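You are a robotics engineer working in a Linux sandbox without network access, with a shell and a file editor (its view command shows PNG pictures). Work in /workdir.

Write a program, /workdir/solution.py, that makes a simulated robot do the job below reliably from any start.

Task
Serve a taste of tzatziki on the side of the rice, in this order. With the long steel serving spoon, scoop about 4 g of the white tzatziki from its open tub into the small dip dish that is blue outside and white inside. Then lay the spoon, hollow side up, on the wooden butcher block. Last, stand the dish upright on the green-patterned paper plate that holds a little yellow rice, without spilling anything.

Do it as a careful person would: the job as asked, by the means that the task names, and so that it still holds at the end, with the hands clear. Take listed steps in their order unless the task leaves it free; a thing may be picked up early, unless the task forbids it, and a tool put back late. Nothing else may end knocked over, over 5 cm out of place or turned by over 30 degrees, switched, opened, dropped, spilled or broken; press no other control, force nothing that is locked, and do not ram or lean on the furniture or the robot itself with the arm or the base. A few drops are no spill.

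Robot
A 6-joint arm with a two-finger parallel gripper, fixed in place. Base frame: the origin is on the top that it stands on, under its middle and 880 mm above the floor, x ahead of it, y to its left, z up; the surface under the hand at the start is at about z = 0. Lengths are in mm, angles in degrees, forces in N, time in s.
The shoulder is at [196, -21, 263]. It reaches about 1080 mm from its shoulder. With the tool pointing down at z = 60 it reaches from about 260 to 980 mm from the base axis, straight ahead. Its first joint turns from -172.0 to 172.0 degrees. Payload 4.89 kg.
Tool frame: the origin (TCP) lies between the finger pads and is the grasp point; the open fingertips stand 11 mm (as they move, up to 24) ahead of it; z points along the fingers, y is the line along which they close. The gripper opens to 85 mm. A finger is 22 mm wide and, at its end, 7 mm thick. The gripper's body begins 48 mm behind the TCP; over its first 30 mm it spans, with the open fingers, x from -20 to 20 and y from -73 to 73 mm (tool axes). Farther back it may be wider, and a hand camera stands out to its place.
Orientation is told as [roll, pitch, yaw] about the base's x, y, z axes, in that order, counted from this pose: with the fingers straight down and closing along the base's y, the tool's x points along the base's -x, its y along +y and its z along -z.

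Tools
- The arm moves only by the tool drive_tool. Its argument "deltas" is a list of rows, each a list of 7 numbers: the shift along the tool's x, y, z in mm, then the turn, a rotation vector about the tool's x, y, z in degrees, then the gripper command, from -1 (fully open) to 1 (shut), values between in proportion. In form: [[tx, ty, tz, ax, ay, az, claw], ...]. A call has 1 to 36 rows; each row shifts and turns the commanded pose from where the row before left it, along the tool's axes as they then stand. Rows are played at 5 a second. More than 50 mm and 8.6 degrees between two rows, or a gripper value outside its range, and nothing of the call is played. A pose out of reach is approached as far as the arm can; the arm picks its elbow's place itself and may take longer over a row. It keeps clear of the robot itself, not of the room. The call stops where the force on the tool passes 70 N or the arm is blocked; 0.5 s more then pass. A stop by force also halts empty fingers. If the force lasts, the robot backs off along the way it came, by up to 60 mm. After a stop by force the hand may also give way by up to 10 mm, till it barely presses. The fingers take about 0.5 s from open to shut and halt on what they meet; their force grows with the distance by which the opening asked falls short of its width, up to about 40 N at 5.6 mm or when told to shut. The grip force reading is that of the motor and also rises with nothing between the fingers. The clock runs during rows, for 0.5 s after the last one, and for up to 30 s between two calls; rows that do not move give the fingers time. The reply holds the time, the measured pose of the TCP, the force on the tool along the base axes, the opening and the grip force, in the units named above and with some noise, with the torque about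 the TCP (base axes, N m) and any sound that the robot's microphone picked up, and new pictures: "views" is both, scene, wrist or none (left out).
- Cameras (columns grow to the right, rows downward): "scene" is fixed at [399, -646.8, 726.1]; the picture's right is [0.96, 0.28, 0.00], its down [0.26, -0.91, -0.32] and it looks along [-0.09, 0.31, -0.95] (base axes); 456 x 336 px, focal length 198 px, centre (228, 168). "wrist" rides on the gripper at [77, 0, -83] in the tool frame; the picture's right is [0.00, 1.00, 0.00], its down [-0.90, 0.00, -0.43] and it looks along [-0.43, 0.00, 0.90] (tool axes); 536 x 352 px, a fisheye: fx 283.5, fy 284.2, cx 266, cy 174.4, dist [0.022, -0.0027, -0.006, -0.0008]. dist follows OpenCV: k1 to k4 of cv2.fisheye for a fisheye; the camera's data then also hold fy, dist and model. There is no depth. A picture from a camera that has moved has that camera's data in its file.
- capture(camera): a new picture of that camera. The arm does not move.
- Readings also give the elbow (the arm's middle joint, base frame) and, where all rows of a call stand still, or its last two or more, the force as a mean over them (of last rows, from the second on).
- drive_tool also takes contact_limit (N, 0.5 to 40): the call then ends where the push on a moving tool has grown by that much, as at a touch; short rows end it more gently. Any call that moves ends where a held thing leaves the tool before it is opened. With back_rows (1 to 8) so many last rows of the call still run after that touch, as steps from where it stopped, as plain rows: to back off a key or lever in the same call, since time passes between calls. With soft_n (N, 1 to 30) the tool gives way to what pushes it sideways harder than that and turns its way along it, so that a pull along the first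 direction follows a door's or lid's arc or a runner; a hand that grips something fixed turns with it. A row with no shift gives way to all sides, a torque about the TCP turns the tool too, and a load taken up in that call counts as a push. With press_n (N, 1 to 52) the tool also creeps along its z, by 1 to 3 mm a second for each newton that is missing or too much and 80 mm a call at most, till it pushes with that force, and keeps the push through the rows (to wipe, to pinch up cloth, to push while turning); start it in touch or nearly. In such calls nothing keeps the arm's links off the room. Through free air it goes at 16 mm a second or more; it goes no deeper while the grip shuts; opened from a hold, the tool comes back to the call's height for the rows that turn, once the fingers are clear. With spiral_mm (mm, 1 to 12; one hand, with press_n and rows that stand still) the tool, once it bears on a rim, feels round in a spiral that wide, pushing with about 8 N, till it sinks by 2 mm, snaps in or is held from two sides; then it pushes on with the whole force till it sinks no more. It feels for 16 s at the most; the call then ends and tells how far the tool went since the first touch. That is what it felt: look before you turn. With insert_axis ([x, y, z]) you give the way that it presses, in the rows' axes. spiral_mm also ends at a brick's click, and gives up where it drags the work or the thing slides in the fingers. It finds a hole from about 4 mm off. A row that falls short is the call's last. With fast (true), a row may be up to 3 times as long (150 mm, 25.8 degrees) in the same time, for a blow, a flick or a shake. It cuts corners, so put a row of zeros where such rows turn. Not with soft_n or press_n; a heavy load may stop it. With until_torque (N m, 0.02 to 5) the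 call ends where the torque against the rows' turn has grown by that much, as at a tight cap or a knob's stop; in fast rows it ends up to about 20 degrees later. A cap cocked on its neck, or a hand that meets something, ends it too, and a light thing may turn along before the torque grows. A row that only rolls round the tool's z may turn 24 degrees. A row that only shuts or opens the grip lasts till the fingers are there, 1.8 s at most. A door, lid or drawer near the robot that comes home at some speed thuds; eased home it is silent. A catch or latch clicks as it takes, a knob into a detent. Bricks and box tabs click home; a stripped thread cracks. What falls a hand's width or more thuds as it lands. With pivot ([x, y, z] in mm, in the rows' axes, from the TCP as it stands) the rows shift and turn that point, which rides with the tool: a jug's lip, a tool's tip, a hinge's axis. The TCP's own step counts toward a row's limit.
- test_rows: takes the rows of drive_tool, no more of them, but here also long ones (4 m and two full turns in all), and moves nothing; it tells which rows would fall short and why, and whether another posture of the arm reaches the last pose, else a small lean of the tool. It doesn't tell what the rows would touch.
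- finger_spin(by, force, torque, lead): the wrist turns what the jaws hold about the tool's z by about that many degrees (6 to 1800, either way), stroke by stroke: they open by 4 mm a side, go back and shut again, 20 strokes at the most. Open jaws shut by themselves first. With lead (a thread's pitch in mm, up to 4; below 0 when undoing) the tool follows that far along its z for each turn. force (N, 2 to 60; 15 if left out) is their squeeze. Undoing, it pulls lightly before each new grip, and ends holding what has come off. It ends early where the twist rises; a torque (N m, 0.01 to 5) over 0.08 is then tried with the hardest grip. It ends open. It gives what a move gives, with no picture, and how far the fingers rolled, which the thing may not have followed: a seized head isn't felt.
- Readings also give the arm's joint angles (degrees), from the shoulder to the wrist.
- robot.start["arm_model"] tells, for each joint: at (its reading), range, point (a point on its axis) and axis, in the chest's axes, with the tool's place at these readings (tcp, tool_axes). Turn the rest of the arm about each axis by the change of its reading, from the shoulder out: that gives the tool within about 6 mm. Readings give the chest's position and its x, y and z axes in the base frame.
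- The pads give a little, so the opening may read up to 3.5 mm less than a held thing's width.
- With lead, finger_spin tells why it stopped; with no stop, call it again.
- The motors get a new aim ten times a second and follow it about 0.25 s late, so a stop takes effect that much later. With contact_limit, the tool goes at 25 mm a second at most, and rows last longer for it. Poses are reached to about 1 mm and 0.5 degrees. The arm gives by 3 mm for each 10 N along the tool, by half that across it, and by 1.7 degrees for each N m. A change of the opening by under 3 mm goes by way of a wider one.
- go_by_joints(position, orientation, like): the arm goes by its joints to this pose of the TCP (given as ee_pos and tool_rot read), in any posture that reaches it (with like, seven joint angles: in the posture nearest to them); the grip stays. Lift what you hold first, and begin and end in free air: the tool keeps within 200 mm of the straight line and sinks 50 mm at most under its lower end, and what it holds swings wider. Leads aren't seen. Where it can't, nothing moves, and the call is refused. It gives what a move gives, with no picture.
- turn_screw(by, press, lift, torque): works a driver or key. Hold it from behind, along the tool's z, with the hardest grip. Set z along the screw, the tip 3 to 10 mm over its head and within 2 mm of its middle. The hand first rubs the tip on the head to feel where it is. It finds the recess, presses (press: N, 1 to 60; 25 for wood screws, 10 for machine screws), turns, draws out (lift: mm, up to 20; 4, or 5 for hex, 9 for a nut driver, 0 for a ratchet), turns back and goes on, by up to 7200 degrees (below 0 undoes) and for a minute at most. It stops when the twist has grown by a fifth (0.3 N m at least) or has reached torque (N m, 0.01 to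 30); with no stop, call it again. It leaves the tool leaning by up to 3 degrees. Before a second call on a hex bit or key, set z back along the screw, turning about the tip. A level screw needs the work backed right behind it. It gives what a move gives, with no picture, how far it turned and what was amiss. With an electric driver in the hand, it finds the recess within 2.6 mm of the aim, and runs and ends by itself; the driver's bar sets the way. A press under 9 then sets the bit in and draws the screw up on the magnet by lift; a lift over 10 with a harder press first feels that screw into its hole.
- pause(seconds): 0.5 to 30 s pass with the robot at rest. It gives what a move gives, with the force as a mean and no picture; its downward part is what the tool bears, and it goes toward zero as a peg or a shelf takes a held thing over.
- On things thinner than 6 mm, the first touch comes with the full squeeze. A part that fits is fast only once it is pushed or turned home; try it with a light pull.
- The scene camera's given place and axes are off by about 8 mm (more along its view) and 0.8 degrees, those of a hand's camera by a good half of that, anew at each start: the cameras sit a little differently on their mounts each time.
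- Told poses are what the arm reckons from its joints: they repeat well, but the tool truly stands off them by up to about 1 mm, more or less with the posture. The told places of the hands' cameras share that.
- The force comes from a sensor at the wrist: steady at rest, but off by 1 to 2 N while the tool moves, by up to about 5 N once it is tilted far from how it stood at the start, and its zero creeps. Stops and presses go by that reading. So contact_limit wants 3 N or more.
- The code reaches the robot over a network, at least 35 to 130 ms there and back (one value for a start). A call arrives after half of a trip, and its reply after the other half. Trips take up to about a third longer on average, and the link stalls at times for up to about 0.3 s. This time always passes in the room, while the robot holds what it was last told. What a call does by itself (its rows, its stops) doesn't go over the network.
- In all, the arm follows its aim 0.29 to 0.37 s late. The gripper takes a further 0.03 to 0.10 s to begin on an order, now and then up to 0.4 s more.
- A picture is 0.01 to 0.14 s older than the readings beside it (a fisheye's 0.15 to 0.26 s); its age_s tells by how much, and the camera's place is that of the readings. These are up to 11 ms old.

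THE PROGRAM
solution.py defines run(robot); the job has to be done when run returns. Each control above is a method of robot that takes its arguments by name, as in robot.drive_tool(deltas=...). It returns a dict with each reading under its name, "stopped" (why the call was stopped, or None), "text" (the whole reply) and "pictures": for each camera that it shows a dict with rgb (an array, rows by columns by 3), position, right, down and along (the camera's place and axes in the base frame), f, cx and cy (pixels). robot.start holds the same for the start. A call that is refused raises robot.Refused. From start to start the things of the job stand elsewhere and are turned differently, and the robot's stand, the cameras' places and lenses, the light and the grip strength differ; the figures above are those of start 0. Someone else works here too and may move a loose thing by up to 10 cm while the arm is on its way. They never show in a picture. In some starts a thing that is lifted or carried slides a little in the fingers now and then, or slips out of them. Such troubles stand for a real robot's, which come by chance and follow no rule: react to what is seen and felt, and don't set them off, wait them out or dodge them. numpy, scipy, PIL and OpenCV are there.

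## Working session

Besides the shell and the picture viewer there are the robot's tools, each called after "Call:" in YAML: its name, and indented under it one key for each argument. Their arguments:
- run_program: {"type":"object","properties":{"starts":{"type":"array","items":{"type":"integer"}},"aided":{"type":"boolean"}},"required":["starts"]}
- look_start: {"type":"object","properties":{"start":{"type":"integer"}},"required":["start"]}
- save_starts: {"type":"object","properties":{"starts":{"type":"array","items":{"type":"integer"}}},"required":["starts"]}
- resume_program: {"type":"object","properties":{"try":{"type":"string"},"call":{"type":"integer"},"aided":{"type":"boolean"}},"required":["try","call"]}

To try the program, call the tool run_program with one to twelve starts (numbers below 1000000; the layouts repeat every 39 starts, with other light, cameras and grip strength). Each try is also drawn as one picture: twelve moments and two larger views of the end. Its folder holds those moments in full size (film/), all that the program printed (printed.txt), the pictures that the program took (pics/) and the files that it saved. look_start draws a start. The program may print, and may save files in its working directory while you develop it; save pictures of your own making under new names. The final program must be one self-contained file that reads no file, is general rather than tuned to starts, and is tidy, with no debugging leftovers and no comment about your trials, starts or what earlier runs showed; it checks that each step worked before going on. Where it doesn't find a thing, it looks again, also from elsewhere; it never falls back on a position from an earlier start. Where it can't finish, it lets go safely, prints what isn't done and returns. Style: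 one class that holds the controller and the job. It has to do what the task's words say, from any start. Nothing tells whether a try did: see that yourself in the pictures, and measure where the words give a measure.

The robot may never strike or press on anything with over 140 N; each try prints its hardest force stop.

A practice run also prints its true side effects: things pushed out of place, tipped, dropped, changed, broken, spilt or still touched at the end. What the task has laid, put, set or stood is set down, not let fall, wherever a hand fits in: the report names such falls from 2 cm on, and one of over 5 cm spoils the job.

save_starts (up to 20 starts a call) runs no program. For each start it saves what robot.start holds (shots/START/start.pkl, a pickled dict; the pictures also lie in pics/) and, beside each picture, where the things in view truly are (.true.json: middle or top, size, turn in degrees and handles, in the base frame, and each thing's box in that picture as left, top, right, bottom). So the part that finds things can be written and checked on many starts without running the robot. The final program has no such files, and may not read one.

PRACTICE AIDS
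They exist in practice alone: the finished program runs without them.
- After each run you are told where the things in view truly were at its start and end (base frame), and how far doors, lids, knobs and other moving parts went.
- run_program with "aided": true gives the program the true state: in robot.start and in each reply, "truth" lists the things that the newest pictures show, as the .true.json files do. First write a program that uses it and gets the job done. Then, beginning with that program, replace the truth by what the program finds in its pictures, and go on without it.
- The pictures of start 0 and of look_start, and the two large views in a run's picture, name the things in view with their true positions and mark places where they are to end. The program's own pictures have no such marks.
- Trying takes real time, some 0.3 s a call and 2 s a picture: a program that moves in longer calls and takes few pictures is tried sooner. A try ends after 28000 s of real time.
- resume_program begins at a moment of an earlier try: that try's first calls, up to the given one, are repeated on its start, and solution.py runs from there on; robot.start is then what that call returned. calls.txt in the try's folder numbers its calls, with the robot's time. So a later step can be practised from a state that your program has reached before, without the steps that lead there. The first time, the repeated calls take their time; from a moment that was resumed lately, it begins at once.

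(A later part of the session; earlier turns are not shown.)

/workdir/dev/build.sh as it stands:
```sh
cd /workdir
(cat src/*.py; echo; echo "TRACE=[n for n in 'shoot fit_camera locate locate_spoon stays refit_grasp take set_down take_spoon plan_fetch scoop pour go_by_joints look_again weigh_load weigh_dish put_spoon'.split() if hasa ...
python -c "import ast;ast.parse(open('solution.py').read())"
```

```bash
cd /workdir; cat src/30_find.py
```

```text
    # ---------------------------------------------------------------- seeing: the things of the job

    def top_view(self, shot, grid):
        """Brightness of a picture laid on a level grid, and how well each point of it is seen."""
        pixels = project(shot, grid)
        steepness = (shot["pose"][2, 3] - grid[..., 2]) / length(grid - shot["pose"][:3, 3])
        sight = cv2.fillPoly(self.in_sight(shot), shot["hidden"], 0) if shot["hidden"] else self.in_sight(shot)
        sight = sample(cv2.erode(sight, np.ones((7, 7)), borderValue=0), pixels)
        return sample(self.brightness(shot), pixels), (sight * (steepness > 0.45) * steepness ** 3).astype(np.float32)

    def find_rim(self, name, shots, middle, reach, cell, skip=()):
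        """Middle of the best ring of the thing's size that is bright within, and how clear it is (up to 1)."""
        radius, top = RIMS[name]
        grid = plane(middle, reach + radius + 3 * cell, cell, middle[2] + top)
        spokes = plane([0, 0], radius + 3 * cell, cell, 0)
        ring = np.exp(-0.5 * ((length(spokes) - radius) / (0.7 * cell)) ** 2).astype(np.float32)
        ring /= ring.sum()
        outward = (spokes / np.maximum(length(spokes), 1)[..., None]).astype(np.float32)
        total, weight = 0, 0
        for shot in shots:
            view, sight = self.top_view(shot, grid)
            slopes = np.stack(np.gradient(view), -1)
            slopes *= (sight / (length(slopes) + 0.012 * cell))[..., None]
            total = total - sum(cv2.filter2D(slopes[..., k], -1, ring * outward[..., k], borderType=0) for k in (0, 1))
            weight = weight + cv2.filter2D(sight, -1, ring, borderType=0)
        score = total / (weight + min(0.15, 0.06 * len(shots))) * (length(grid[..., :2] - middle[:2]) <= reach)
        for spot in skip:
            score[length(grid[..., :2] - spot[:2]) < 25] = 0
        best = np.unravel_index(score.argmax(), score.shape)
        return grid[best] - top * Z, score[best]

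    def fit_rim(self, name, shots, middle):
        """The ring's middle to a fraction of a pixel."""
        radius, top = RIMS[name]
        spokes, steps = heading(np.arange(0, 360, 4.0)), np.arange(-5, 5.1, 0.25)
        for _ in range(2):
            points, weights = [], []
            rays = middle + top * Z + spokes[:, None] * (radius + steps)[:, None]
            for shot in shots:
                view, sight = self.top_view(shot, rays)
                fall = -np.gradient(ndimage.gaussian_filter1d(view, 2, axis=1), axis=1)
                points.append(rays[np.arange(len(spokes)), fall.argmax(1), :2])
                weights.append((sight.min(1) > 0) * np.clip(fall.max(1) / 0.02, 0, 1))
            points, weights = np.concatenate(points), np.concatenate(weights)
            fit = optimize.least_squares(lambda c: weights * (length(points - c) - radius), middle[:2], loss="cauchy", f_scale=0.7)
            middle = np.append(fit.x, middle[2])
        self.dbg = np.median((length(points - fit.x) - radius)[weights > .5])
        return middle

    def spoon_shapes(self, shots, middle, reach, cell, level):
        """Poses in which the spoon's shape covers a colourless thing that stands out, the best first, and how well."""
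        grid = plane(middle, reach + 140, cell, level + 13)
        odd, steel, weight = 0, 0, 0.05
        for shot in shots:
            view, sight = self.top_view(shot, grid)
            pixels = project(shot, grid)
            tint = sample(np.ptp(np.log(cv2.GaussianBlur(shot["rgb"], (0, 0), 1.0) + 25), axis=-1), pixels)
            grey = np.clip((0.6 - tint) / 0.3, 0, 1)
            if level:
                unlike = grey
            else:
                ground = cv2.medianBlur((40 * view).astype(np.uint8), 2 * round(55 / cell) + 1) / 40
                unlike = np.maximum(np.clip((np.abs(view - ground) - 0.05) / 0.25, 0, 1), 1 - grey)
            odd, steel, weight = odd + sight * unlike, steel + sight * unlike * grey, weight + sight
        odd, steel = (odd / weight).astype(np.float32), (steel / weight).astype(np.float32)

        def mean(image, part):
            return cv2.filter2D(image, -1, (part / part.sum()).astype(np.float32), borderType=0)

        covers, yaws = np.zeros(odd.shape), np.zeros(odd.shape)
        for yaw in np.arange(0, 360, cell):
            x, y, _ = np.moveaxis(plane([0, 0], 155, cell, 0) @ turn(Z, yaw)[:3, :3], -1, 0)
            out = np.hypot((x - BOWL_MIDDLE[0]) / BOWL_HALF_LENGTH, y / BOWL_HALF_WIDTH)
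            aside = np.abs(y) - np.interp(x, SPOON_EDGE[:, 0], SPOON_EDGE[:, 1])
            bowl = mean(steel, out < 1) - mean(odd, (out > 1.2) & (out < 1.5) & (x > 65))
            handle = (mean(steel, (x > -134) & (x < 52) & (aside < 0))
                      - mean(odd, (x > -152) & (x < 42) & (aside < 18) & ((aside > 6) | (x < -140))))
            cover = np.sqrt(np.maximum(bowl, 0) * np.maximum(handle, 0))
            yaws[cover > covers] = yaw
            covers = np.maximum(covers, cover)
        covers *= (length(grid[..., :2] - SHOULDER[:2]) < 1180) * np.clip((1000 - length(grid - middle)) / 280, 0, 1)
        peaks = covers == ndimage.maximum_filter(covers, round(50 / cell))
        order = np.argsort(-covers[peaks])
        return shift(grid[peaks][order] - 13 * Z) @ turn(Z, yaws[peaks][order]), covers[peaks][order]

    def find_spoon(self, shots, middle, reach, cell, level, skip=()):
        """Pose of the thing that is most like the spoon in shape and edges, and how like it is (up to 1)."""
        found = []
        for pose, cover in zip(*self.spoon_shapes(shots, middle, reach, cell, level)):
            if len(found) < 2 * cell and all(length(pose[:3, 3] - spot) > 40 for spot in skip):
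                pose, edges = self.fit_spoon(shots, pose)
                found.append((pose, np.cbrt(cover * edges ** 2)))
        return max(found, key=lambda entry: entry[1])

    @staticmethod
    def spoon_outline():
        """Points on the spoon's edge, with the level directions that lead off it."""
        way = np.concatenate([[0], np.cumsum(length(np.diff(SPOON_EDGE, axis=0)))])
        steps = np.concatenate([np.arange(14, 180, 6), np.arange(194, way[-1], 3.2)])
        behind, points, ahead = (np.column_stack([np.interp(steps + d, way, axis) for axis in SPOON_EDGE.T]) for d in (-2, 0, 2))
        normals = np.cross(Z, ahead - behind)
        normals /= length(normals)[:, None]
        return np.vstack([points, points * [1, -1, 1]]), np.vstack([normals, normals * [1, -1, 1]])

    def edge_match(self, shots, points, normals):
        """A function that tells for poses of the spoon how much of this outline lies on edges (up to 1)."""
        views = [(shot, self.brightness(shot), self.in_sight(shot)) for shot in shots]

        def match(poses):
            total, weight = 0, 1e-6
            for shot, image, sight in views:
                inside, outside = (project(shot, place(poses, points + step * normals)) for step in (-0.9, 0.9))
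                step, seen = np.abs(sample(image, inside) - sample(image, outside)), sample(sight, outside)
                total, weight = total + (seen * step / (step + 0.15)).sum(-1), weight + seen.sum(-1)
            return total / np.maximum(weight, 0.5 * len(points))
        return match

    def fit_spoon(self, shots, near):
        """Lay the lying spoon's outline on its edges in the pictures; it takes two to tell whether it has rolled."""
        middle = (near @ [0, 0, 15, 1])[:3]
        flat = shift([*middle[:2], level_of(near)]) @ turn(Z, bearing(near[:3, 0]))
        match = self.edge_match(shots, *self.spoon_outline())

        def poses(values):
            x, y, yaw, roll = values.T
            height = 15 + 6 * np.abs(np.sin(np.radians(roll)))
            return flat @ shift(np.column_stack([x, y, height])) @ turn(Z, yaw) @ turn(X, roll) @ shift(-15 * Z)

        steps = np.linspace(-7, 7, 9)
        rolls, leeway = ([-17, 0, 17], 4) if len(shots) > 1 else (roll_of(near), 0)
        best = search(lambda values: match(poses(values)) - 0.0006 * np.abs(values[:, 3]),
                      np.column_stack(combinations(steps, steps, steps / 2.2, rolls)), [0.9, 0.9, 0.4, leeway])
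        return poses(best[None])[0], match(poses(best[None]))[0]

    def refit_grasp(self, shot):
        """Correct how the spoon sits in the fingers, where it may have slid, tipped or rolled."""
        points, normals = self.spoon_outline()
        ahead = points[:, 0] > 5
        match = self.edge_match([shot], points[ahead], normals[ahead])
        pinch = shift(self.grasp[:3, 3] + 14 * self.grasp[:3, 2])
        spoon = self.pose @ np.linalg.inv(self.grasp)

        def slips(values):
            return (pinch @ shift(values[:, :3]) @ turn(Y, values[:, 3]) @ turn(Z, values[:, 4]) @ turn(X, values[:, 5])
                    @ np.linalg.inv(pinch))

        candidates = combinations(np.arange(-14, 15, 2), 0, 0, np.arange(-14, 34, 0.8), [-1.6, -0.8, 0, 0.8, 1.6], [-15, 0, 15])
        best = search(lambda values: match(spoon @ slips(values)) - 0.025 * np.log1p(length(values * [0.7, 2, 1, 0.3, 1, 0.2])),
                      np.column_stack(candidates), [1, 0.3, 0.7, 0.6, 0.3, 3])
        self.grasp = np.linalg.inv(slips(best[None])[0]) @ self.grasp
        rim = project(shot, place(self.pose @ np.linalg.inv(self.grasp), points[points[:, 0] > 50]))
        shot["hidden"] = [cv2.convexHull(rim.round().astype(np.int32))]
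        self.dbg = (best, match(spoon @ slips(best[None]))[0])

    def find_dollop(self, shot, middle, possible):
        """Middle and width of a round dollop near a point, and how clear it is (up to 1)."""
        sight = middle - shot["pose"][:3, 3]
        facing = shift(middle) @ turn(Z, bearing(sight)) @ turn(Y, -np.degrees(np.arccos(-sight[2] / length(sight))))
        grid = place(facing, plane([0, 0], 48, 0.5, 0))
        view = sample(self.brightness(shot, 0.6), project(shot, grid))
        slopes = np.stack(np.gradient(view), -1)
        slopes /= length(slopes)[..., None] + 0.008
        spokes = plane([0, 0], 28, 0.5, 0)
        outward = spokes / np.maximum(length(spokes), 1)[..., None]
        best = (middle, 0.0, 0.0)
        for radius in np.arange(5, 25, 0.25):
            ring = np.exp(-0.5 * ((length(spokes) - radius) / 0.55) ** 2)
            score = -sum(cv2.filter2D(slopes[..., k], -1, (ring * outward[..., k] / ring.sum()).astype(np.float32)) for k in (0, 1))
            score *= possible(grid, radius) * min(1, (radius / 11) ** 0.5)
            if score.max() > best[2]:
                best = (grid.reshape(-1, 3)[score.argmax()], 2 * radius, score.max())
        return best

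    def weigh_load(self, shot):
        """Grams of tzatziki in the spoon, going by the width of the dollop that gathers behind its tip."""
        spoon = self.pose @ np.linalg.inv(self.grasp)
        middle, tip = place(spoon, np.array([[116.0, 0, 17], SPOON_TIP]))

        def possible(grid, radius):
            seen_at = length(project(shot, grid) - project(shot, tip)) * length(middle - shot["pose"][:3, 3]) / shot["focal"][0]
            return (length(grid - middle) < 16) & (np.abs(seen_at - radius - 2) < 7) & (radius < 19)

        _, width, score = self.find_dollop(shot, middle, possible)
        self.dbg = (width, score)
        return HELPING * (width / WIDTH_IN_SPOON) ** 2.7 if score > 0.62 else 0.0

    def weigh_dish(self, shots):
        """Grams of tzatziki in the dish, going by the width of the dollop on its floor."""
        middle = self.where["dish"] + 8 * Z
        found = [self.find_dollop(shot, middle, lambda grid, radius: length(grid - middle) < 34 - radius) for shot in shots]
        self.dbg = [((m - middle)[:2], w, c) for m, w, c in found]
        return max(HELPING * (width / WIDTH_IN_DISH) ** 2.7 * (score > 0.45) for _, width, score in found)

    def find_rice(self, shots, plate):
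        """Points of the plate's floor on which rice lies."""
        grid = plane(plate, 92, 2.0, PLATE_FLOOR + 3)
        yellow, weight = 0, 1e-3
        for shot in shots:
            sight = self.top_view(shot, grid)[1]
            red, green, blue = np.moveaxis(sample(shot["rgb"], project(shot, grid)), -1, 0)
            yellow, weight = yellow + sight * (np.minimum(red, green) > 1.35 * blue + 8), weight + sight
        return grid[(yellow > 0.45 * weight) & (length(grid[..., :2] - plate[:2]) < 90)]
```

```bash
cd /workdir; cat src/20_see.py; sh dev/build.sh; nproc
```

```text
    # ---------------------------------------------------------------- seeing: surroundings

    @staticmethod
    def brightness(shot, blur=0.7):
        return np.log(cv2.GaussianBlur(shot["rgb"].mean(-1), (0, 0), blur) + 12)

    @staticmethod
    def in_sight(shot):
        """Mask of the picture without the fingers."""
        rows, columns = np.indices(shot["rgb"].shape[:2])
        aside = np.abs(columns - shot["centre"][0])
        gap = 2.3 * shot["width"] / 2 - 22
        top = 218 - 0.25 * (85 - shot["width"])
        return ((rows < top + 1.2 * np.maximum(0, aside - gap - 75)) | ((aside < gap) & (rows < 325))).astype(np.float32)

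    @staticmethod
    def wood(shot):
        """Mask of the block's orange brown."""
        red, green, blue = np.moveaxis(cv2.GaussianBlur(shot["rgb"], (0, 0), 1.0), -1, 0)
        mask = ((red > 1.3 * green) & (green > 1.35 * blue) & (red > 2.3 * blue) & (red > 30)).astype(np.uint8)
        mask = cv2.morphologyEx(mask, cv2.MORPH_CLOSE, np.ones((3, 3), np.uint8))
        return cv2.morphologyEx(mask, cv2.MORPH_OPEN, np.ones((9, 9), np.uint8)).astype(np.float32)

    def bare(self, shot):
        """Mask of the wide, smooth, grey stretches: bare table or floor."""
        colour = np.log(cv2.GaussianBlur(shot["rgb"], (0, 0), 1.3) + 12)
        steep = np.hypot(cv2.Sobel(colour, -1, 1, 0), cv2.Sobel(colour, -1, 0, 1)).max(-1) / 8
        smooth = (steep < 0.024) & (np.ptp(colour, axis=-1) < 0.35) & (self.in_sight(shot) > 0)
        labels, _ = ndimage.label(ndimage.binary_opening(smooth, iterations=3))
        areas = np.bincount(labels.ravel())
        levels = np.bincount(labels.ravel(), colour.mean(-1).ravel()) / np.maximum(areas, 1)
        areas[0] = 0
        wide = (areas > 2500) & (levels < levels[areas.argmax()] + 0.4)
        return ndimage.binary_dilation(wide[labels], iterations=2).astype(np.float32)

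    def map_block(self):
        """Mark the map's cells that lie within the block, and those in which its top lies bare."""
        cells = MAP_CELLS + BLOCK_TOP * Z
        seen, wooden = 0, 0
        for shot in self.shots:
            pixels, sight = project(shot, cells), self.in_sight(shot)
            weight = ((shot["pose"][2, 3] - BLOCK_TOP) / length(cells - shot["pose"][:3, 3])) ** 6
            seen = seen + weight * sample(sight, pixels)
            wooden = wooden + weight * sample(self.wood(shot) * sight, pixels)
        wooden = ndimage.binary_opening((wooden > 0.6 * seen) & (seen > 0.03), iterations=2)
        labels, _ = ndimage.label(wooden)
        areas = np.bincount(labels.ravel()) * MAP_CELL ** 2
        areas[0] = 0
        if areas.max() < 200 ** 2:
            return False
        self.free_wood = labels == areas.argmax()
        near = length(cells - cells[self.free_wood].mean(0)) < 560
        outline = cv2.boxPoints(cv2.minAreaRect(np.argwhere((areas[labels] > 60 ** 2) & near)[:, ::-1].astype(np.float32)))
        self.block = cv2.fillPoly(np.zeros(MAP_SHAPE, np.uint8), [outline.round().astype(np.int32)], 1) > 0
        self.wooden = wooden
        return True

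    def map_heights(self):
        """Carve away the space through which a picture shows table or block; what is left stands in the way."""
        levels = np.arange(0.5, MAP_LEVELS) * MAP_CELL
        cells = (MAP_CELLS[:, :, None] + levels[:, None] * Z).reshape(MAP_SHAPE[0], -1, 3)
        seen, empty = np.zeros(cells.shape[:2]), np.zeros(cells.shape[:2], bool)
        for shot in self.shots:
            pixels, sight = project(shot, cells), self.in_sight(shot)
            seen += sample(sight, pixels)
            empty |= sample(self.bare(shot), pixels) > 0.9
            empty |= (sample(self.wood(shot) * sight, pixels) > 0.9) & (cells[..., 2] > BLOCK_TOP)
        solid = (~empty & (seen > np.where(cells[..., 2] < 40, 0.9, 1.9))).reshape(MAP_SHAPE + (MAP_LEVELS,))
        heights = np.logical_and.accumulate(solid, axis=2).sum(2) * MAP_CELL
        laden = ndimage.binary_opening(self.block & ~self.wooden, iterations=3)
        heights = np.where(ndimage.binary_dilation(self.block, iterations=6), np.minimum(heights, LADEN_TOP), heights)
        heights[self.block] = np.where(laden, np.maximum(heights, BLOCK_TOP + 45), BLOCK_TOP)[self.block]
        heights[(np.abs(MAP_CELLS[..., :2]) <= STAND_HALF).all(-1)] = STAND_TOP
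        heights[length(MAP_CELLS[..., :2] - SHOULDER[:2]) < COLUMN_RADIUS] = MAP_LEVELS * MAP_CELL
        self.heights = heights

    def map_room(self, without=None):
        """Work out how far each point of the map is from the things, but for the one that is being handled."""
        self.relief = self.heights.copy()
        for name, (radius, top) in RIMS.items():
            if name in self.where and name != without:
                self.relief[length(MAP_CELLS[..., :2] - self.where[name][:2]) < radius + 2] = self.where[name][2] + top
        solid = self.relief[..., None] > np.arange(0.5, MAP_LEVELS) * MAP_CELL
        self.room = ndimage.distance_transform_edt(~solid, sampling=MAP_CELL) - MAP_CELL / 2

    def erase(self, points, radius):
        """Take a thing that has been found out of the carved map."""
        near = (length(MAP_CELLS[..., None, :2] - points[:, :2]) < radius).any(-1)
        self.heights[near] = np.where(self.block, BLOCK_TOP, 0.0)[near]

    def match_wood(self, first, second, middle):
        """Pairs of pixels that show the same bit of the block's grain in two pictures."""
        grid = plane(middle, 150, 1.0, BLOCK_TOP)
        views = [sample(self.brightness(shot), project(shot, grid)) for shot in (first, second)]
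        both = np.minimum(*[sample(self.wood(shot) * self.in_sight(shot), project(shot, grid)) for shot in (first, second)])
        pairs = []
        for i, j in zip(*(c.astype(int) for c in combinations(range(40, 265, 22), range(40, 265, 22)))):
            if both[i - 32:i + 33, j - 32:j + 33].mean() < 0.97:
                continue
            likeness = cv2.matchTemplate(views[1][i - 38:i + 39, j - 38:j + 39], views[0][i - 20:i + 21, j - 20:j + 21],
                                         cv2.TM_CCOEFF_NORMED)
            likeness = cv2.resize(likeness, None, fx=5, fy=5, interpolation=cv2.INTER_CUBIC)
            peak = np.array(np.unravel_index(likeness.argmax(), likeness.shape))
            if likeness.max() > 0.75:
                pairs.append([project(first, grid[i, j]), project(second, grid[i, j] + [*((peak - 2) / 5 - 18), 0])])
        return np.reshape(pairs, (-1, 2, 2))

    def fit_camera(self, shots, middle):
        """Correct the camera's place on the hand so that all pictures agree on the block's grain."""
        matches = [(a, b, self.match_wood(a, b, middle)) for k, a in enumerate(shots) for b in shots[k + 1:] + self.shots]

        def correction(values):
            pose = shift(values[:3])
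            pose[:3, :3] = Rotation.from_rotvec(values[3:6], degrees=True).as_matrix()
            return pose

        def misfit(values):
            fix, top = correction(values), BLOCK_TOP + values[6]
            gaps = [unproject({**a, "pose": a["told"] @ fix}, pairs[:, 0], top)
                    - unproject({**b, "pose": b["told"] @ fix}, pairs[:, 1], top) for a, b, pairs in matches]
            return np.concatenate([np.concatenate(gaps)[:, :2].ravel(), values / [3, 3, 3, 0.3, 0.3, 0.3, 0.1]])

        if sum(len(pairs) for _, _, pairs in matches) < 20:
            return False
        fit = optimize.least_squares(misfit, np.zeros(7), loss="soft_l1")
        self.camera_fix = correction(fit.x)
        self.dbg = fit
        for shot in self.shots + shots:
            shot["pose"] = shot["told"] @ self.camera_fix
        return True

2
```

Call:
run_program:
  starts: [2,39,42,43]

```text
start 2: the program ran to its end; ended at 642 s after 450 calls; force stops 0; side effects: none; picture: runs/032_start2/film.png
truly, at the start (base frame, mm): serving spoon middle [582.0, 220.0, 11.0], turned 82.0 degrees; tzatziki tub middle [393.0, -134.0, 34.0], turned 83.0 degrees; dip dish middle [224.0, -381.0, 15.0], turned 30.0 degrees; butcher block middle [801.0, -222.0, 30.0], turned 180.0 degrees; paper plate middle [770.0, -345.0, 73.0], turned 180.0 degrees; pepper shaker middle [335.0, -340.0, 44.0], turned -150.0 degrees; paper bowl middle [564.0, -429.0, 81.0], turned -180.0 degrees; salt shaker middle [325.0, -425.0, 44.0], turned 180.0 degrees; tzatziki tub lid middle [365.0, 0.0, 5.0], turned 180.0 degrees
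truly, at the end (base frame, mm): serving spoon middle [679.0, -121.0, 71.0], turned 46.0 degrees; tzatziki tub middle [393.0, -135.0, 34.0], turned 83.0 degrees; dip dish middle [807.0, -354.0, 78.0], turned 15.0 degrees; butcher block middle [801.0, -222.0, 30.0], turned -180.0 degrees; paper plate middle [769.0, -347.0, 71.0], turned -180.0 degrees; tzatziki tub lid middle [365.0, 0.0, 5.0], turned 180.0 degrees; plastic fork middle [190.0, -60.0, 6.0], turned -96.0 degrees
While spooning the tzatziki into the dish: the spoon is not where it was seen
While standing the dish on the plate: the dish is not to be found
While standing the dish on the plate: the dish is not to be found
While standing the dish on the plate: the dish is not where it was seen
While standing the dish on the plate: the dish is not to be found
Not done: standing the dish on the plate

start 39: the program ran to its end; ended at 515 s after 333 calls; force stops 0; side effects: none; picture: runs/032_start39/film.png
truly, at the start (base frame, mm): serving spoon middle [447.0, -832.0, 11.0], turned 167.0 degrees; tzatziki tub middle [750.0, -580.0, 34.0], turned -45.0 degrees; dip dish middle [842.0, -657.0, 15.0], turned 126.0 degrees; butcher block middle [510.0, -266.0, 30.0], turned -45.0 degrees; paper plate middle [619.0, -201.0, 73.0], turned -45.0 degrees; kefta kebab middle [321.0, -223.0, 105.0], turned -64.0 degrees; kefta kebab middle [353.0, -213.0, 105.0], turned -65.0 degrees; kefta kebab middle [384.0, -192.0, 106.0], turned -65.0 degrees; kefta kebab middle [315.0, -173.0, 93.0], turned -155.0 degrees; serving platter middle [356.0, -192.0, 73.0], turned -45.0 degrees; kefta kebab middle [313.0, -134.0, 93.0], turned -155.0 degrees; pita wedge middle [466.0, -240.0,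 91.0]; pita wedge middle [460.0, -174.0, 91.0]
truly, at the end (base frame, mm): serving spoon middle [531.0, -421.0, 71.0], turned -180.0 degrees; tzatziki tub middle [749.0, -580.0, 34.0], turned -45.0 degrees; butcher block middle [510.0, -266.0, 30.0], turned -45.0 degrees; paper plate middle [621.0, -201.0, 71.0], turned -45.0 degrees; pepper shaker middle [923.0, -513.0, 44.0], turned -15.0 degrees; paper bowl middle [824.0, -288.0, 81.0], turned -45.0 degrees; tzatziki tub lid middle [661.0, -732.0, 5.0], turned -45.0 degrees; salt shaker middle [990.0, -460.0, 44.0], turned -45.0 degrees; plastic fork middle [827.0, -813.0, 6.0], turned 39.0 degrees; pita wedge middle [466.0, -240.0, 91.0]
While standing the dish on the plate: the dish is not on the plate
While standing the dish on the plate: the dish is not where it was seen
While standing the dish on the plate: the dish is not where it was seen
While standing the dish on the plate: the dish is not where it was seen
Not done: standing the dish on the plate

start 42: the program ran to its end; ended at 537 s after 313 calls; force stops 0; side effects: serving spoon was dropped, not set down; serving spoon was let fall 6 cm into its place; picture: runs/032_start42/film.png
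truly, at the start (base frame, mm): serving spoon middle [1013.0, -268.0, 11.0], turned -13.0 degrees; tzatziki tub middle [1081.0, 174.0, 34.0], turned -109.0 degrees; dip dish middle [908.0, 321.0, 15.0], turned 91.0 degrees; butcher block middle [549.0, 172.0, 30.0], turned 0.0 degrees; paper plate middle [580.0, 295.0, 73.0], turned 0.0 degrees; pita wedge middle [500.0, 160.0, 91.0]; kefta kebab middle [384.0, 69.0, 105.0], turned -19.0 degrees; kefta kebab middle [400.0, 99.0, 105.0], turned -20.0 degrees; kefta kebab middle [407.0, 135.0, 106.0], turned -20.0 degrees; serving platter middle [387.0, 116.0, 73.0], turned 0.0 degrees; pita wedge middle [448.0, 202.0, 91.0]; kefta kebab middle [345.0, 100.0, 93.0], turned -110.0 degrees; kefta kebab middle [316.0, 127.0, 93.0], turned -110.0 degrees; pita wedge middle [415.0, 237.0, 89.0]
truly, at the end (base frame, mm): serving spoon middle [769.0, 172.0, 71.0], turned 49.0 degrees; tzatziki tub middle [1082.0, 174.0, 34.0], turned -109.0 degrees; dip dish middle [545.0, 303.0, 78.0], turned -87.0 degrees; butcher block middle [549.0, 172.0, 30.0], turned 0.0 degrees; paper plate middle [581.0, 297.0, 71.0], turned 0.0 degrees; pepper shaker middle [1015.0, 290.0, 44.0], turned 30.0 degrees; salt shaker middle [1025.0, 375.0, 44.0], turned 0.0 degrees; plastic fork middle [1160.0, 10.0, 6.0], turned 84.0 degrees; tzatziki tub lid middle [985.0, -50.0, 5.0], turned 0.0 degrees; paper bowl middle [786.0, 379.0, 81.0], turned 0.0 degrees
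While laying the spoon on the block: the spoon slipped out of the fingers
While standing the dish on the plate: the dish is not on the plate
While standing the dish on the plate: the dish is not where it was seen
While standing the dish on the plate: the dish is not where it was seen
While standing the dish on the plate: the dish is not where it was seen
Not done: standing the dish on the plate

start 43: the program ran to its end; ended at 243 s after 134 calls; force stops 0; side effects: none; picture: runs/032_start43/film.png
truly, at the start (base frame, mm): serving spoon middle [934.0, 538.0, 11.0], turned -51.0 degrees; tzatziki tub middle [606.0, 749.0, 34.0], turned -52.0 degrees; dip dish middle [481.0, 834.0, 15.0], turned 45.0 degrees; butcher block middle [266.0, 510.0, 30.0], turned 45.0 degrees; paper plate middle [202.0, 619.0, 73.0], turned 45.0 degrees; pita wedge middle [241.0, 466.0, 91.0]; pita wedge middle [174.0, 460.0, 91.0]; kefta kebab middle [193.0, 384.0, 106.0], turned 25.0 degrees; pita wedge middle [126.0, 461.0, 89.0]; kefta kebab middle [213.0, 353.0, 105.0], turned 25.0 degrees; kefta kebab middle [223.0, 321.0, 105.0], turned 26.0 degrees; serving platter middle [192.0, 356.0, 73.0], turned 45.0 degrees; kefta kebab middle [173.0, 315.0, 93.0], turned -65.0 degrees; kefta kebab middle [134.0, 313.0, 93.0], turned -65.0 degrees; paper bowl middle [288.0, 824.0, 81.0], turned 45.0 degrees
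truly, at the end (base frame, mm): serving spoon middle [934.0, 538.0, 11.0], turned -51.0 degrees; tzatziki tub middle [606.0, 749.0, 34.0], turned -52.0 degrees; dip dish middle [481.0, 834.0, 15.0], turned 45.0 degrees; butcher block middle [266.0, 510.0, 30.0], turned 45.0 degrees; paper plate middle [202.0, 619.0, 73.0], turned 45.0 degrees; tzatziki tub lid middle [732.0, 661.0, 5.0], turned 45.0 degrees; plastic fork middle [813.0, 827.0, 6.0], turned 129.0 degrees
While spooning the tzatziki into the dish: the spoon is not where it was seen
While spooning the tzatziki into the dish: the spoon is not where it was seen
While spooning the tzatziki into the dish: the spoon is not where it was seen
While spooning the tzatziki into the dish: the spoon is not where it was seen
Not done: spooning the tzatziki into the dish; laying the spoon on the block; standing the dish on the plate
```

```bash
cd /workdir; for s in 2 43; do echo == $s; cut -c1-190 runs/032_start$s/trace.txt; done
```

```text
== 2
32.2 fit_camera () -> True [-1.6, -4.5, -0.5, 0.1, 0.1, -0.0, 0.0] w 85.2 
45.5 locate (tub) -> (,) ([392.7, -135.8, 0.0],0.68) w 85.2 
52.5 locate (dish) -> (,) ([223.6, -381.9, 0.0],0.83) w 85.2 
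60.2 locate (plate) -> (,) ([769.3, -347.4, 60.0],0.71) w 85.2 
89.3  locate_spoon () ->  (<582 222 0|82>,0.49,-0.01) w 85.2 
100.6   stays (spoon) -> True (0.48,0.49) w 30.0 
104.8   stays (spoon) -> False (0.08,5.66) w 30.0 
107.4 take !! RuntimeError('the spoon is not where it was seen')
107.4 take_spoon !! RuntimeError('the spoon is not where it was seen')
118.0  locate_spoon () ->  (<641 216 0|70>,0.52,-1.53) w 85.2 
128.5   stays (spoon) -> True (0.53,1.05) w 30.3 
132.7   stays (spoon) -> True (0.58,1.14) w 30.3 
134.8   stays (spoon) -> True (0.59,0.76) w 30.3 
138.1  take (spoon,30) ->   w 11.1 
139.6 take_spoon () ->   w 11.1 
146.8  refit_grasp () ->  ([0.3, -0.1, -0.2, 0.7, -0.3, 3.7],0.62) w 11.1 
146.8  stays (tub) -> True (0.46,1.50) w 11.1 
155.7  refit_grasp () ->  ([0.1, 0.1, 0.1, 0.2, 0.1, 0.6],0.64) w 11.1 
155.7  stays (tub) -> True (0.43,1.50) w 11.1 
155.7  weigh_load () -> 1.84 (16.50,0.67) w 11.1 
165.5  refit_grasp () ->  ([0.1, 0.0, 0.0, 0.1, -0.1, 0.3],0.65) w 11.1 
165.5  stays (tub) -> True (0.41,0.00) w 11.1 
165.5  weigh_load () -> 3.09 (20.00,0.75) w 11.1 
174.9  refit_grasp () ->  ([0.1, -0.2, 0.1, 0.1, 0.3, -1.6],0.66) w 11.1 
174.9  stays (tub) -> True (0.41,1.50) w 11.1 
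174.9  weigh_load () -> 0.00 (16.50,0.59) w 11.1 
184.4  refit_grasp () ->  ([0.1, -0.0, -0.0, 0.2, -0.0, 0.3],0.66) w 11.1 
184.4  stays (tub) -> True (0.43,1.50) w 11.1 
184.4  weigh_load () -> 0.00 (17.00,0.55) w 11.1 
194.2  refit_grasp () ->  ([-0.1, 0.1, -0.1, 0.2, -0.0, -0.1],0.63) w 11.1 
194.2  stays (tub) -> True (0.41,0.00) w 11.1 
194.2  weigh_load () -> 3.09 (20.00,0.72) w 11.1 
203.9  refit_grasp () ->  ([-0.1, -0.0, -0.0, 0.0, -0.1, 0.5],0.63) w 11.1 
203.9  stays (tub) -> True (0.40,0.00) w 11.1 
203.9  weigh_load () -> 2.69 (19.00,0.62) w 11.1 
213.6  refit_grasp () ->  ([0.1, -0.0, 0.0, 0.0, 0.1, 0.2],0.65) w 11.1 
213.6  stays (tub) -> True (0.42,1.50) w 11.1 
213.6  weigh_load () -> 2.69 (19.00,0.63) w 11.1 
223.9  refit_grasp () ->  ([-0.0, -0.0, -0.1, 0.2, -0.1, -0.2],0.63) w 11.1 
223.9  stays (tub) -> True (0.42,0.00) w 11.1 
223.9  weigh_load () -> 4.25 (22.50,0.71) w 11.1 
223.9 scoop (4.00) ->   w 11.1 
230.1  refit_grasp () ->  ([-0.1, -0.0, -0.1, 0.0, 0.1, 0.1],0.66) w 11.1 
230.1  stays (dish) -> True (0.66,0.00) w 11.1 
233.2  refit_grasp () ->  ([0.5, -0.0, 0.4, -1.2, -0.1, 5.0],0.58) w 11.1 
233.2  stays (dish) -> True (0.54,1.50) w 11.1 
233.2  weigh_load () -> 4.00 (22.00,0.69) w 11.1 
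246.2  refit_grasp () ->  ([-0.6, -0.2, -0.3, 1.4, 0.0, -6.7],0.63) w 11.1 
246.2  stays (dish) -> True (0.61,0.00) w 11.1 
246.2  weigh_load () -> 0.00 (21.50,0.37) w 11.1 
246.2 pour () ->  (90.00,-20.00) w 11.1 
263.9  set_down () ->   w 31.2 
263.9 put_spoon () ->   w 31.2 
272.9 locate_spoon () ->  (<680 -121 60|45>,0.58,-1.54) w 85.2 
281.2 locate (plate) -> (,) ([769.5, -347.1, 60.0],0.71) w 85.2 
287.4 locate (dish) -> (,) ([223.7, -382.1, 0.0],0.83) w 85.2 
287.4 weigh_dish () -> 4.64 (([-4.4, -10.5],28.00,0.78),([-3.4, -9.0],26.00,0.79)) w 85.2 
294.5  stays (dish) -> True (0.74,1.50) w 19.5 
298.9  stays (dish) -> True (0.60,1.50) w 19.5 
300.9  stays (dish) -> True (0.50,1.50) w 19.5 
304.1 take (dish,20) ->   w 10.5 
310.7 stays (plate) -> True (0.53,1.50) w 10.5 
320.9 set_down () ->   w 30.3 
343.4  look_again (0) -> (,,,)  w 85.2 
371.6  look_again (1) -> (,,,)  w 85.2 
398.9  look_again (2) -> (,,,)  w 85.2 
405.1 locate !! RuntimeError('the dish is not to be found')
415.0 locate (plate) -> (,) ([768.7, -348.3, 60.0],0.73) w 85.2 
432.8  look_again (0) -> (,,,)  w 85.2 
464.8  look_again (1) -> (,,,)  w 85.2 
493.1  look_again (2) -> (,,,)  w 85.2 
499.3 locate !! RuntimeError('the dish is not to be found')
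509.0 locate (plate) -> (,) ([768.7, -348.6, 60.0],0.72) w 85.2 
526.9  look_again (0) -> (,,,)  w 85.2 
532.5 locate (dish) -> (,) ([401.4, -135.3, 0.0],0.42) w 85.2 
532.5 weigh_dish () -> 2.27 (([24.1, -11.0],15.00,0.16),([-13.6, -14.6],21.50,0.47)) w 85.2 
536.9  stays (dish) -> True (0.43,1.50) w 20.4 
543.7 take !! RuntimeError('the dish is not where it was seen')
552.9 locate (plate) -> (,) ([768.2, -348.8, 60.0],0.74) w 84.9 
572.6  look_again (0) -> (,,,)  w 84.9 
604.9  look_again (1) -> (,,,)  w 84.9 
632.7  look_again (2) -> (,,,)  w 84.9 
638.9 locate !! RuntimeError('the dish is not to be found')
== 43
37.8 fit_camera () -> True [-0.4, -1.6, -1.2, -0.2, -0.3, 0.1, -0.5] w 85.2 
48.3 locate (tub) -> (,) ([605.5, 748.8, 0.0],0.69) w 85.2 
57.9 locate (dish) -> (,) ([481.1, 833.5, 0.0],0.85) w 85.2 
64.9 locate (plate) -> (,) ([201.6, 619.5, 60.0],0.73) w 85.2 
95.9  locate_spoon () ->  (<935 536 0|-51>,0.48,-0.19) w 85.2 
95.9  plan_fetch () -> (<85 -38 29|-7>,12.00,<860 510 0|-30>)  w 85.2 
111.7   stays (spoon) -> True (0.53,0.88) w 12.5 
116.2   stays (spoon) -> True (0.37,0.84) w 12.5 
118.5   stays (spoon) -> False (0.31,0.91) w 12.5 
121.9 take !! RuntimeError('the spoon is not where it was seen')
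121.9 take_spoon !! RuntimeError('the spoon is not where it was seen')
140.5  locate_spoon () ->  (<935 536 0|-51>,0.43,-0.30) w 84.7 
140.5  plan_fetch () -> (<85 -38 29|-7>,12.00,<860 510 0|-30>)  w 84.7 
151.0   stays (spoon) -> True (0.53,0.58) w 11.5 
155.4   stays (spoon) -> True (0.37,0.82) w 11.5 
157.7   stays (spoon) -> False (0.31,0.56) w 11.5 
161.1 take !! RuntimeError('the spoon is not where it was seen')
161.1 take_spoon !! RuntimeError('the spoon is not where it was seen')
179.3  locate_spoon () ->  (<935 536 0|-51>,0.43,-0.85) w 85.2 
179.3  plan_fetch () -> (<85 -38 29|-7>,12.00,<860 510 0|-30>)  w 85.2 
189.8   stays (spoon) -> True (0.53,1.07) w 12.0 
194.2   stays (spoon) -> True (0.37,0.31) w 12.0 
196.5   stays (spoon) -> False (0.31,1.00) w 12.0 
199.9 take !! RuntimeError('the spoon is not where it was seen')
199.9 take_spoon !! RuntimeError('the spoon is not where it was seen')
218.3  locate_spoon () ->  (<935 536 0|-51>,0.43,-0.14) w 85.2 
218.3  plan_fetch () -> (<85 -38 29|-7>,12.00,<860 510 0|-30>)  w 85.2 
229.1   stays (spoon) -> True (0.53,0.48) w 12.0 
233.8   stays (spoon) -> True (0.37,0.28) w 12.0 
236.0   stays (spoon) -> False (0.30,0.70) w 12.0 
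239.4 take !! RuntimeError('the spoon is not where it was seen')
239.4 take_spoon !! RuntimeError('the spoon is not where it was seen')
```

```bash
cd /workdir; for s in 39 42; do echo == $s; cut -c1-190 runs/032_start$s/trace.txt; done
```

```text
== 39
33.6 fit_camera () -> True [-1.9, 1.0, 3.9, -0.1, 0.3, 0.4, -0.5] w 85.0 
45.1 locate (tub) -> (,) ([749.7, -579.3, 0.0],0.74) w 85.0 
58.9 locate (dish) -> (,) ([842.3, -656.1, 0.0],0.83) w 85.0 
66.3 locate (plate) -> (,) ([619.2, -199.3, 60.0],0.72) w 85.0 
99.3  locate_spoon () ->  (<444 -831 0|166>,0.52,-0.26) w 85.0 
99.3  plan_fetch () -> (<-9 0 29|180>,28.00,<440 -750 0|-30>)  w 85.0 
109.9   stays (spoon) -> True (0.67,3.20) w 27.6 
114.4   stays (spoon) -> True (0.56,0.86) w 27.6 
116.5   stays (spoon) -> True (0.46,2.47) w 27.6 
119.9  take (spoon,28.00) ->   w 11.5 
136.1  set_down () ->   w 31.1 
143.2  locate_spoon () ->  (<439 -749 0|-30>,0.53,-0.78) w 31.1 
159.2   stays (spoon) -> True (0.58,0.50) w 30.4 
163.5   stays (spoon) -> True (0.67,0.64) w 30.4 
165.5   stays (spoon) -> True (0.68,0.41) w 30.4 
168.9  take (spoon,30) ->   w 11.5 
170.5 take_spoon () ->   w 11.5 
175.6  refit_grasp () ->  ([1.4, -0.1, 0.2, 0.8, 0.2, -0.8],0.70) w 11.5 
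175.6  stays (tub) -> True (0.60,1.50) w 11.5 
184.6  refit_grasp () ->  ([-0.1, -0.1, -0.1, 0.7, -0.1, 1.1],0.65) w 11.5 
184.6  stays (tub) -> True (0.59,1.50) w 11.5 
184.6  weigh_load () -> 1.99 (17.00,0.73) w 11.5 
194.3  refit_grasp () ->  ([0.1, 0.0, 0.0, 0.4, 0.1, 0.2],0.64) w 11.5 
194.3  stays (tub) -> True (0.59,1.50) w 11.5 
194.3  weigh_load () -> 1.42 (15.00,0.69) w 11.5 
203.9  refit_grasp () ->  ([0.1, -0.0, -0.0, 0.4, 0.0, -0.5],0.63) w 11.5 
203.9  stays (tub) -> True (0.58,1.50) w 11.5 
203.9  weigh_load () -> 1.84 (16.50,0.70) w 11.5 
213.7  refit_grasp () ->  ([-0.0, -0.1, -0.2, 0.5, -0.1, 0.1],0.64) w 11.5 
213.7  stays (tub) -> True (0.58,1.50) w 11.5 
213.7  weigh_load () -> 1.84 (16.50,0.70) w 11.5 
223.8  refit_grasp () ->  ([0.0, -0.0, 0.0, 0.3, 0.1, 0.1],0.62) w 11.5 
223.8  stays (tub) -> True (0.60,1.50) w 11.5 
223.8  weigh_load () -> 2.89 (19.50,0.72) w 11.5 
233.8  refit_grasp () ->  ([0.1, -0.0, 0.0, 0.3, 0.0, 0.3],0.61) w 11.5 
233.8  stays (tub) -> True (0.59,1.50) w 11.5 
233.8  weigh_load () -> 2.89 (19.50,0.75) w 11.5 
244.6  refit_grasp () ->  ([0.2, -0.1, 0.0, 0.4, -0.2, 0.6],0.60) w 11.5 
244.6  stays (tub) -> True (0.56,0.00) w 11.5 
244.6  weigh_load () -> 3.09 (20.00,0.75) w 11.5 
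244.6 scoop (4.00) ->   w 11.5 
248.7  refit_grasp () ->  ([0.2, 0.0, -0.0, 0.2, 0.1, 1.3],0.66) w 11.5 
248.7  stays (dish) -> True (0.71,0.00) w 11.5 
250.9  refit_grasp () ->  ([0.1, 0.1, -0.0, 0.0, -0.1, 0.1],0.60) w 11.5 
250.9  stays (dish) -> True (0.72,0.00) w 11.5 
250.9  weigh_load () -> 3.53 (21.00,0.83) w 11.5 
263.1  refit_grasp () ->  ([1.1, 0.1, 0.1, 0.5, 0.1, -1.0],0.62) w 11.5 
263.1  stays (dish) -> True (0.72,0.00) w 11.5 
263.1  weigh_load () -> 0.00 (37.50,0.48) w 11.5 
263.1 pour () ->  (350.00,35.00) w 11.5 
283.4  set_down () ->   w 31.1 
283.4 put_spoon () ->   w 31.1 
292.5 locate_spoon () ->  (<529 -421 60|180>,0.63,0.88) w 85.0 
299.7 locate (plate) -> (,) ([618.8, -199.3, 60.0],0.70) w 85.0 
306.1 locate (dish) -> (,) ([842.2, -656.2, 0.0],0.82) w 85.0 
306.1 weigh_dish () -> 4.64 (([-6.8, -1.9],28.00,0.76),([-7.6, -1.2],25.00,0.72)) w 85.0 
311.2  stays (dish) -> True (0.79,0.00) w 20.3 
315.6  stays (dish) -> True (0.64,0.00) w 20.3 
317.6  stays (dish) -> True (0.56,0.00) w 20.3 
321.0 take (dish,20) ->   w 9.4 
327.5 stays (plate) -> True (0.42,2.12) w 9.1 
337.9 set_down () ->   w 29.7 
352.9  look_again (0) -> (,,)  w 85.0 
380.6  look_again (1) -> (,,,)  w 85.0 
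396.4 locate (dish) -> (,) ([747.8, -569.6, 0.0],0.43) w 85.0 
396.4 weigh_dish () -> 0.00 (([15.7, -14.0],23.00,0.17),([-14.0, -11.2],26.50,0.25)) w 85.0 
406.3 locate (plate) -> (,) ([619.4, -200.0, 60.0],0.63) w 85.0 
412.2 locate (dish) -> (,) ([747.6, -569.8, 0.0],0.42) w 85.0 
412.2 weigh_dish () -> 0.00 (([20.4, -19.9],10.50,0.25),([-12.9, -12.6],26.50,0.28)) w 85.0 
417.8  stays (dish) -> True (0.33,4.24) w 20.3 
422.2  stays (dish) -> False (0.33,6.36) w 20.6 
425.0 take !! RuntimeError('the dish is not where it was seen')
433.6 locate (plate) -> (,) ([620.2, -200.8, 60.0],0.61) w 85.0 
448.7  look_again (0) -> (,,)  w 85.0 
473.2  look_again (1) -> (,,,)  w 85.0 
482.7 locate (dish) -> (,) ([748.0, -589.5, 0.0],0.42) w 85.0 
482.7 weigh_dish () -> 0.00 (([5.5, -8.9],42.00,0.18),([-5.9, -11.1],42.50,0.27)) w 85.0 
487.6  stays (dish) -> False (0.47,12.09) w 20.3 
488.8 take !! RuntimeError('the dish is not where it was seen')
497.8 locate (plate) -> (,) ([619.6, -200.2, 60.0],0.64) w 85.0 
504.6 locate (dish) -> (,) ([740.5, -584.9, 0.0],0.43) w 85.0 
504.6 weigh_dish () -> 0.00 (([-28.0, -0.3],11.00,0.27),([-23.3, 4.8],15.00,0.27)) w 85.0 
509.9  stays (dish) -> False (0.47,10.82) w 19.9 
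511.1 take !! RuntimeError('the dish is not where it was seen')
== 42
33.5 fit_camera () -> True [-2.7, 0.3, -1.4, 0.1, -0.3, -0.2, 0.1] w 85.2 
44.2 locate (tub) -> (,) ([1082.2, 173.7, 0.0],0.69) w 85.2 
54.4 locate (dish) -> (,) ([908.4, 320.5, 0.0],0.82) w 85.2 
62.2 locate (plate) -> (,) ([580.7, 295.8, 60.0],0.71) w 85.2 
97.3  locate_spoon () ->  (<1016 -269 0|-12>,0.57,1.92) w 85.2 
112.9   stays (spoon) -> True (0.56,1.26) w 30.0 
117.3   stays (spoon) -> True (0.65,0.61) w 30.0 
119.5   stays (spoon) -> True (0.67,0.76) w 30.0 
123.0  take (spoon,30) ->   w 11.7 
124.6 take_spoon () ->   w 11.7 
130.6  refit_grasp () ->  ([0.5, -0.1, 0.4, 1.0, -0.1, -2.6],0.68) w 11.7 
130.6  stays (tub) -> True (0.58,2.12) w 11.7 
139.7  refit_grasp () ->  ([-0.3, -0.1, -0.3, 5.2, -0.2, -0.5],0.59) w 11.7 
139.7  stays (tub) -> True (0.51,2.12) w 11.7 
139.7  weigh_load () -> 3.09 (20.00,0.77) w 11.7 
149.8  refit_grasp () ->  ([-0.8, -0.1, -0.6, 3.2, 0.4, 1.0],0.59) w 11.7 
149.8  stays (tub) -> True (0.53,2.12) w 11.7 
149.8  weigh_load () -> 3.31 (20.50,0.76) w 11.7 
159.6  refit_grasp () ->  ([0.1, -0.3, -0.2, 1.6, 0.1, 0.0],0.59) w 11.7 
159.6  stays (tub) -> True (0.55,2.12) w 11.7 
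159.6  weigh_load () -> 1.69 (16.00,0.66) w 11.7 
169.3  refit_grasp () ->  ([0.2, 0.1, -0.1, 1.2, 0.1, -2.0],0.59) w 11.7 
169.3  stays (tub) -> True (0.60,2.12) w 11.7 
169.3  weigh_load () -> 1.42 (15.00,0.67) w 11.7 
179.4  refit_grasp () ->  ([1.4, 0.3, -1.6, 6.2, -0.1, 1.5],0.57) w 11.7 
179.4  stays (tub) -> True (0.48,2.12) w 11.7 
179.4  weigh_load () -> 2.51 (18.50,0.71) w 11.7 
189.1  refit_grasp () ->  ([0.9, 0.2, 0.1, 0.5, -0.3, 2.0],0.58) w 11.7 
189.1  stays (tub) -> True (0.59,2.12) w 11.7 
189.1  weigh_load () -> 2.33 (18.00,0.69) w 11.7 
199.0  refit_grasp () ->  ([-1.6, 0.2, 0.3, 4.0, -0.1, 1.2],0.54) w 11.1 
199.0  stays (tub) -> True (0.54,2.12) w 11.1 
199.0  weigh_load () -> 3.76 (21.50,0.74) w 11.1 
199.0 scoop (4.00) ->   w 11.1 
203.3  refit_grasp () ->  ([-2.7, 0.3, -1.4, 2.1, -0.4, -2.4],0.61) w 10.5 
203.3  stays (dish) -> True (0.67,0.00) w 10.5 
205.4  refit_grasp () ->  ([-0.6, 0.3, -0.4, -0.3, 0.4, -0.9],0.64) w 10.5 
205.4  stays (dish) -> True (0.59,0.00) w 10.5 
205.4  weigh_load () -> 4.00 (22.00,0.77) w 10.5 
218.1  refit_grasp () ->  ([0.5, -0.3, -0.3, 2.5, -0.6, 1.7],0.52) w 9.9 
218.1  stays (dish) -> True (0.60,0.00) w 9.9 
218.1  weigh_load () -> 0.00 (37.50,0.59) w 9.9 
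218.1 pour () ->  (50.00,0.00) w 9.9 
221.4 put_spoon !! RuntimeError('the spoon slipped out of the fingers')
250.2   look_again (0) -> (,,,)  w 85.2 
318.1   look_again (1) -> (,,,)  w 85.2 
334.2  locate_spoon () ->  (<773 171 62|50>,0.57,-14.32) w 85.2 
334.2 take_spoon () ->   w 85.2 
346.6 locate (plate) -> (,) ([580.5, 296.2, 60.0],0.74) w 85.2 
353.4 locate (dish) -> (,) ([908.7, 320.5, 0.0],0.72) w 85.2 
353.4 weigh_dish () -> 6.11 (([-3.5, -6.1],31.00,0.77),([-3.0, -5.8],28.00,0.60)) w 85.2 
363.8  stays (dish) -> True (0.80,1.50) w 19.5 
368.3  stays (dish) -> True (0.66,0.00) w 19.5 
370.4  stays (dish) -> True (0.60,0.00) w 19.5 
373.9 take (dish,20) ->   w 9.6 
381.5 stays (plate) -> True (0.64,0.00) w 9.6 
392.5 set_down () ->   w 16.8 
413.5  look_again (0) -> (,,,)  w 84.9 
443.9  look_again (1) -> (,,,)  w 84.9 
453.7 locate (dish) -> (,) ([1079.6, 167.6, 0.0],0.45) w 84.9 
453.7 weigh_dish () -> 0.00 (([21.4, -7.5],22.50,0.20),([-13.2, 13.9],23.00,0.30)) w 84.9 
463.4 locate (plate) -> (,) ([581.3, 298.7, 60.0],0.76) w 84.9 
470.0 locate (dish) -> (,) ([1080.8, 167.1, 0.0],0.45) w 84.9 
470.0 weigh_dish () -> 0.00 (([16.5, -18.1],17.50,0.20),([-18.7, 1.1],22.00,0.33)) w 84.9 
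475.2  stays (dish) -> False (0.47,6.00) w 19.5 
476.5 take !! RuntimeError('the dish is not where it was seen')
485.5 locate (plate) -> (,) ([580.5, 297.1, 60.0],0.73) w 85.2 
492.2 locate (dish) -> (,) ([1080.4, 167.9, 0.0],0.45) w 85.2 
492.2 weigh_dish () -> 0.00 (([-21.2, -5.3],23.00,0.20),([-18.3, 3.8],21.00,0.34)) w 85.2 
497.2  stays (dish) -> True (0.47,3.00) w 20.1 
501.7  stays (dish) -> False (0.33,9.00) w 20.1 
504.6 take !! RuntimeError('the dish is not where it was seen')
513.3 locate (plate) -> (,) ([580.7, 297.1, 60.0],0.72) w 84.9 
520.0 locate (dish) -> (,) ([1080.3, 168.2, 0.0],0.44) w 84.9 
520.0 weigh_dish () -> 0.00 (([-22.9, -14.6],11.50,0.17),([-14.0, 5.8],33.50,0.32)) w 84.9 
525.6  stays (dish) -> True (0.48,3.35) w 19.5 
530.2  stays (dish) -> False (0.33,10.50) w 19.5 
533.1 take !! RuntimeError('the dish is not where it was seen')
```

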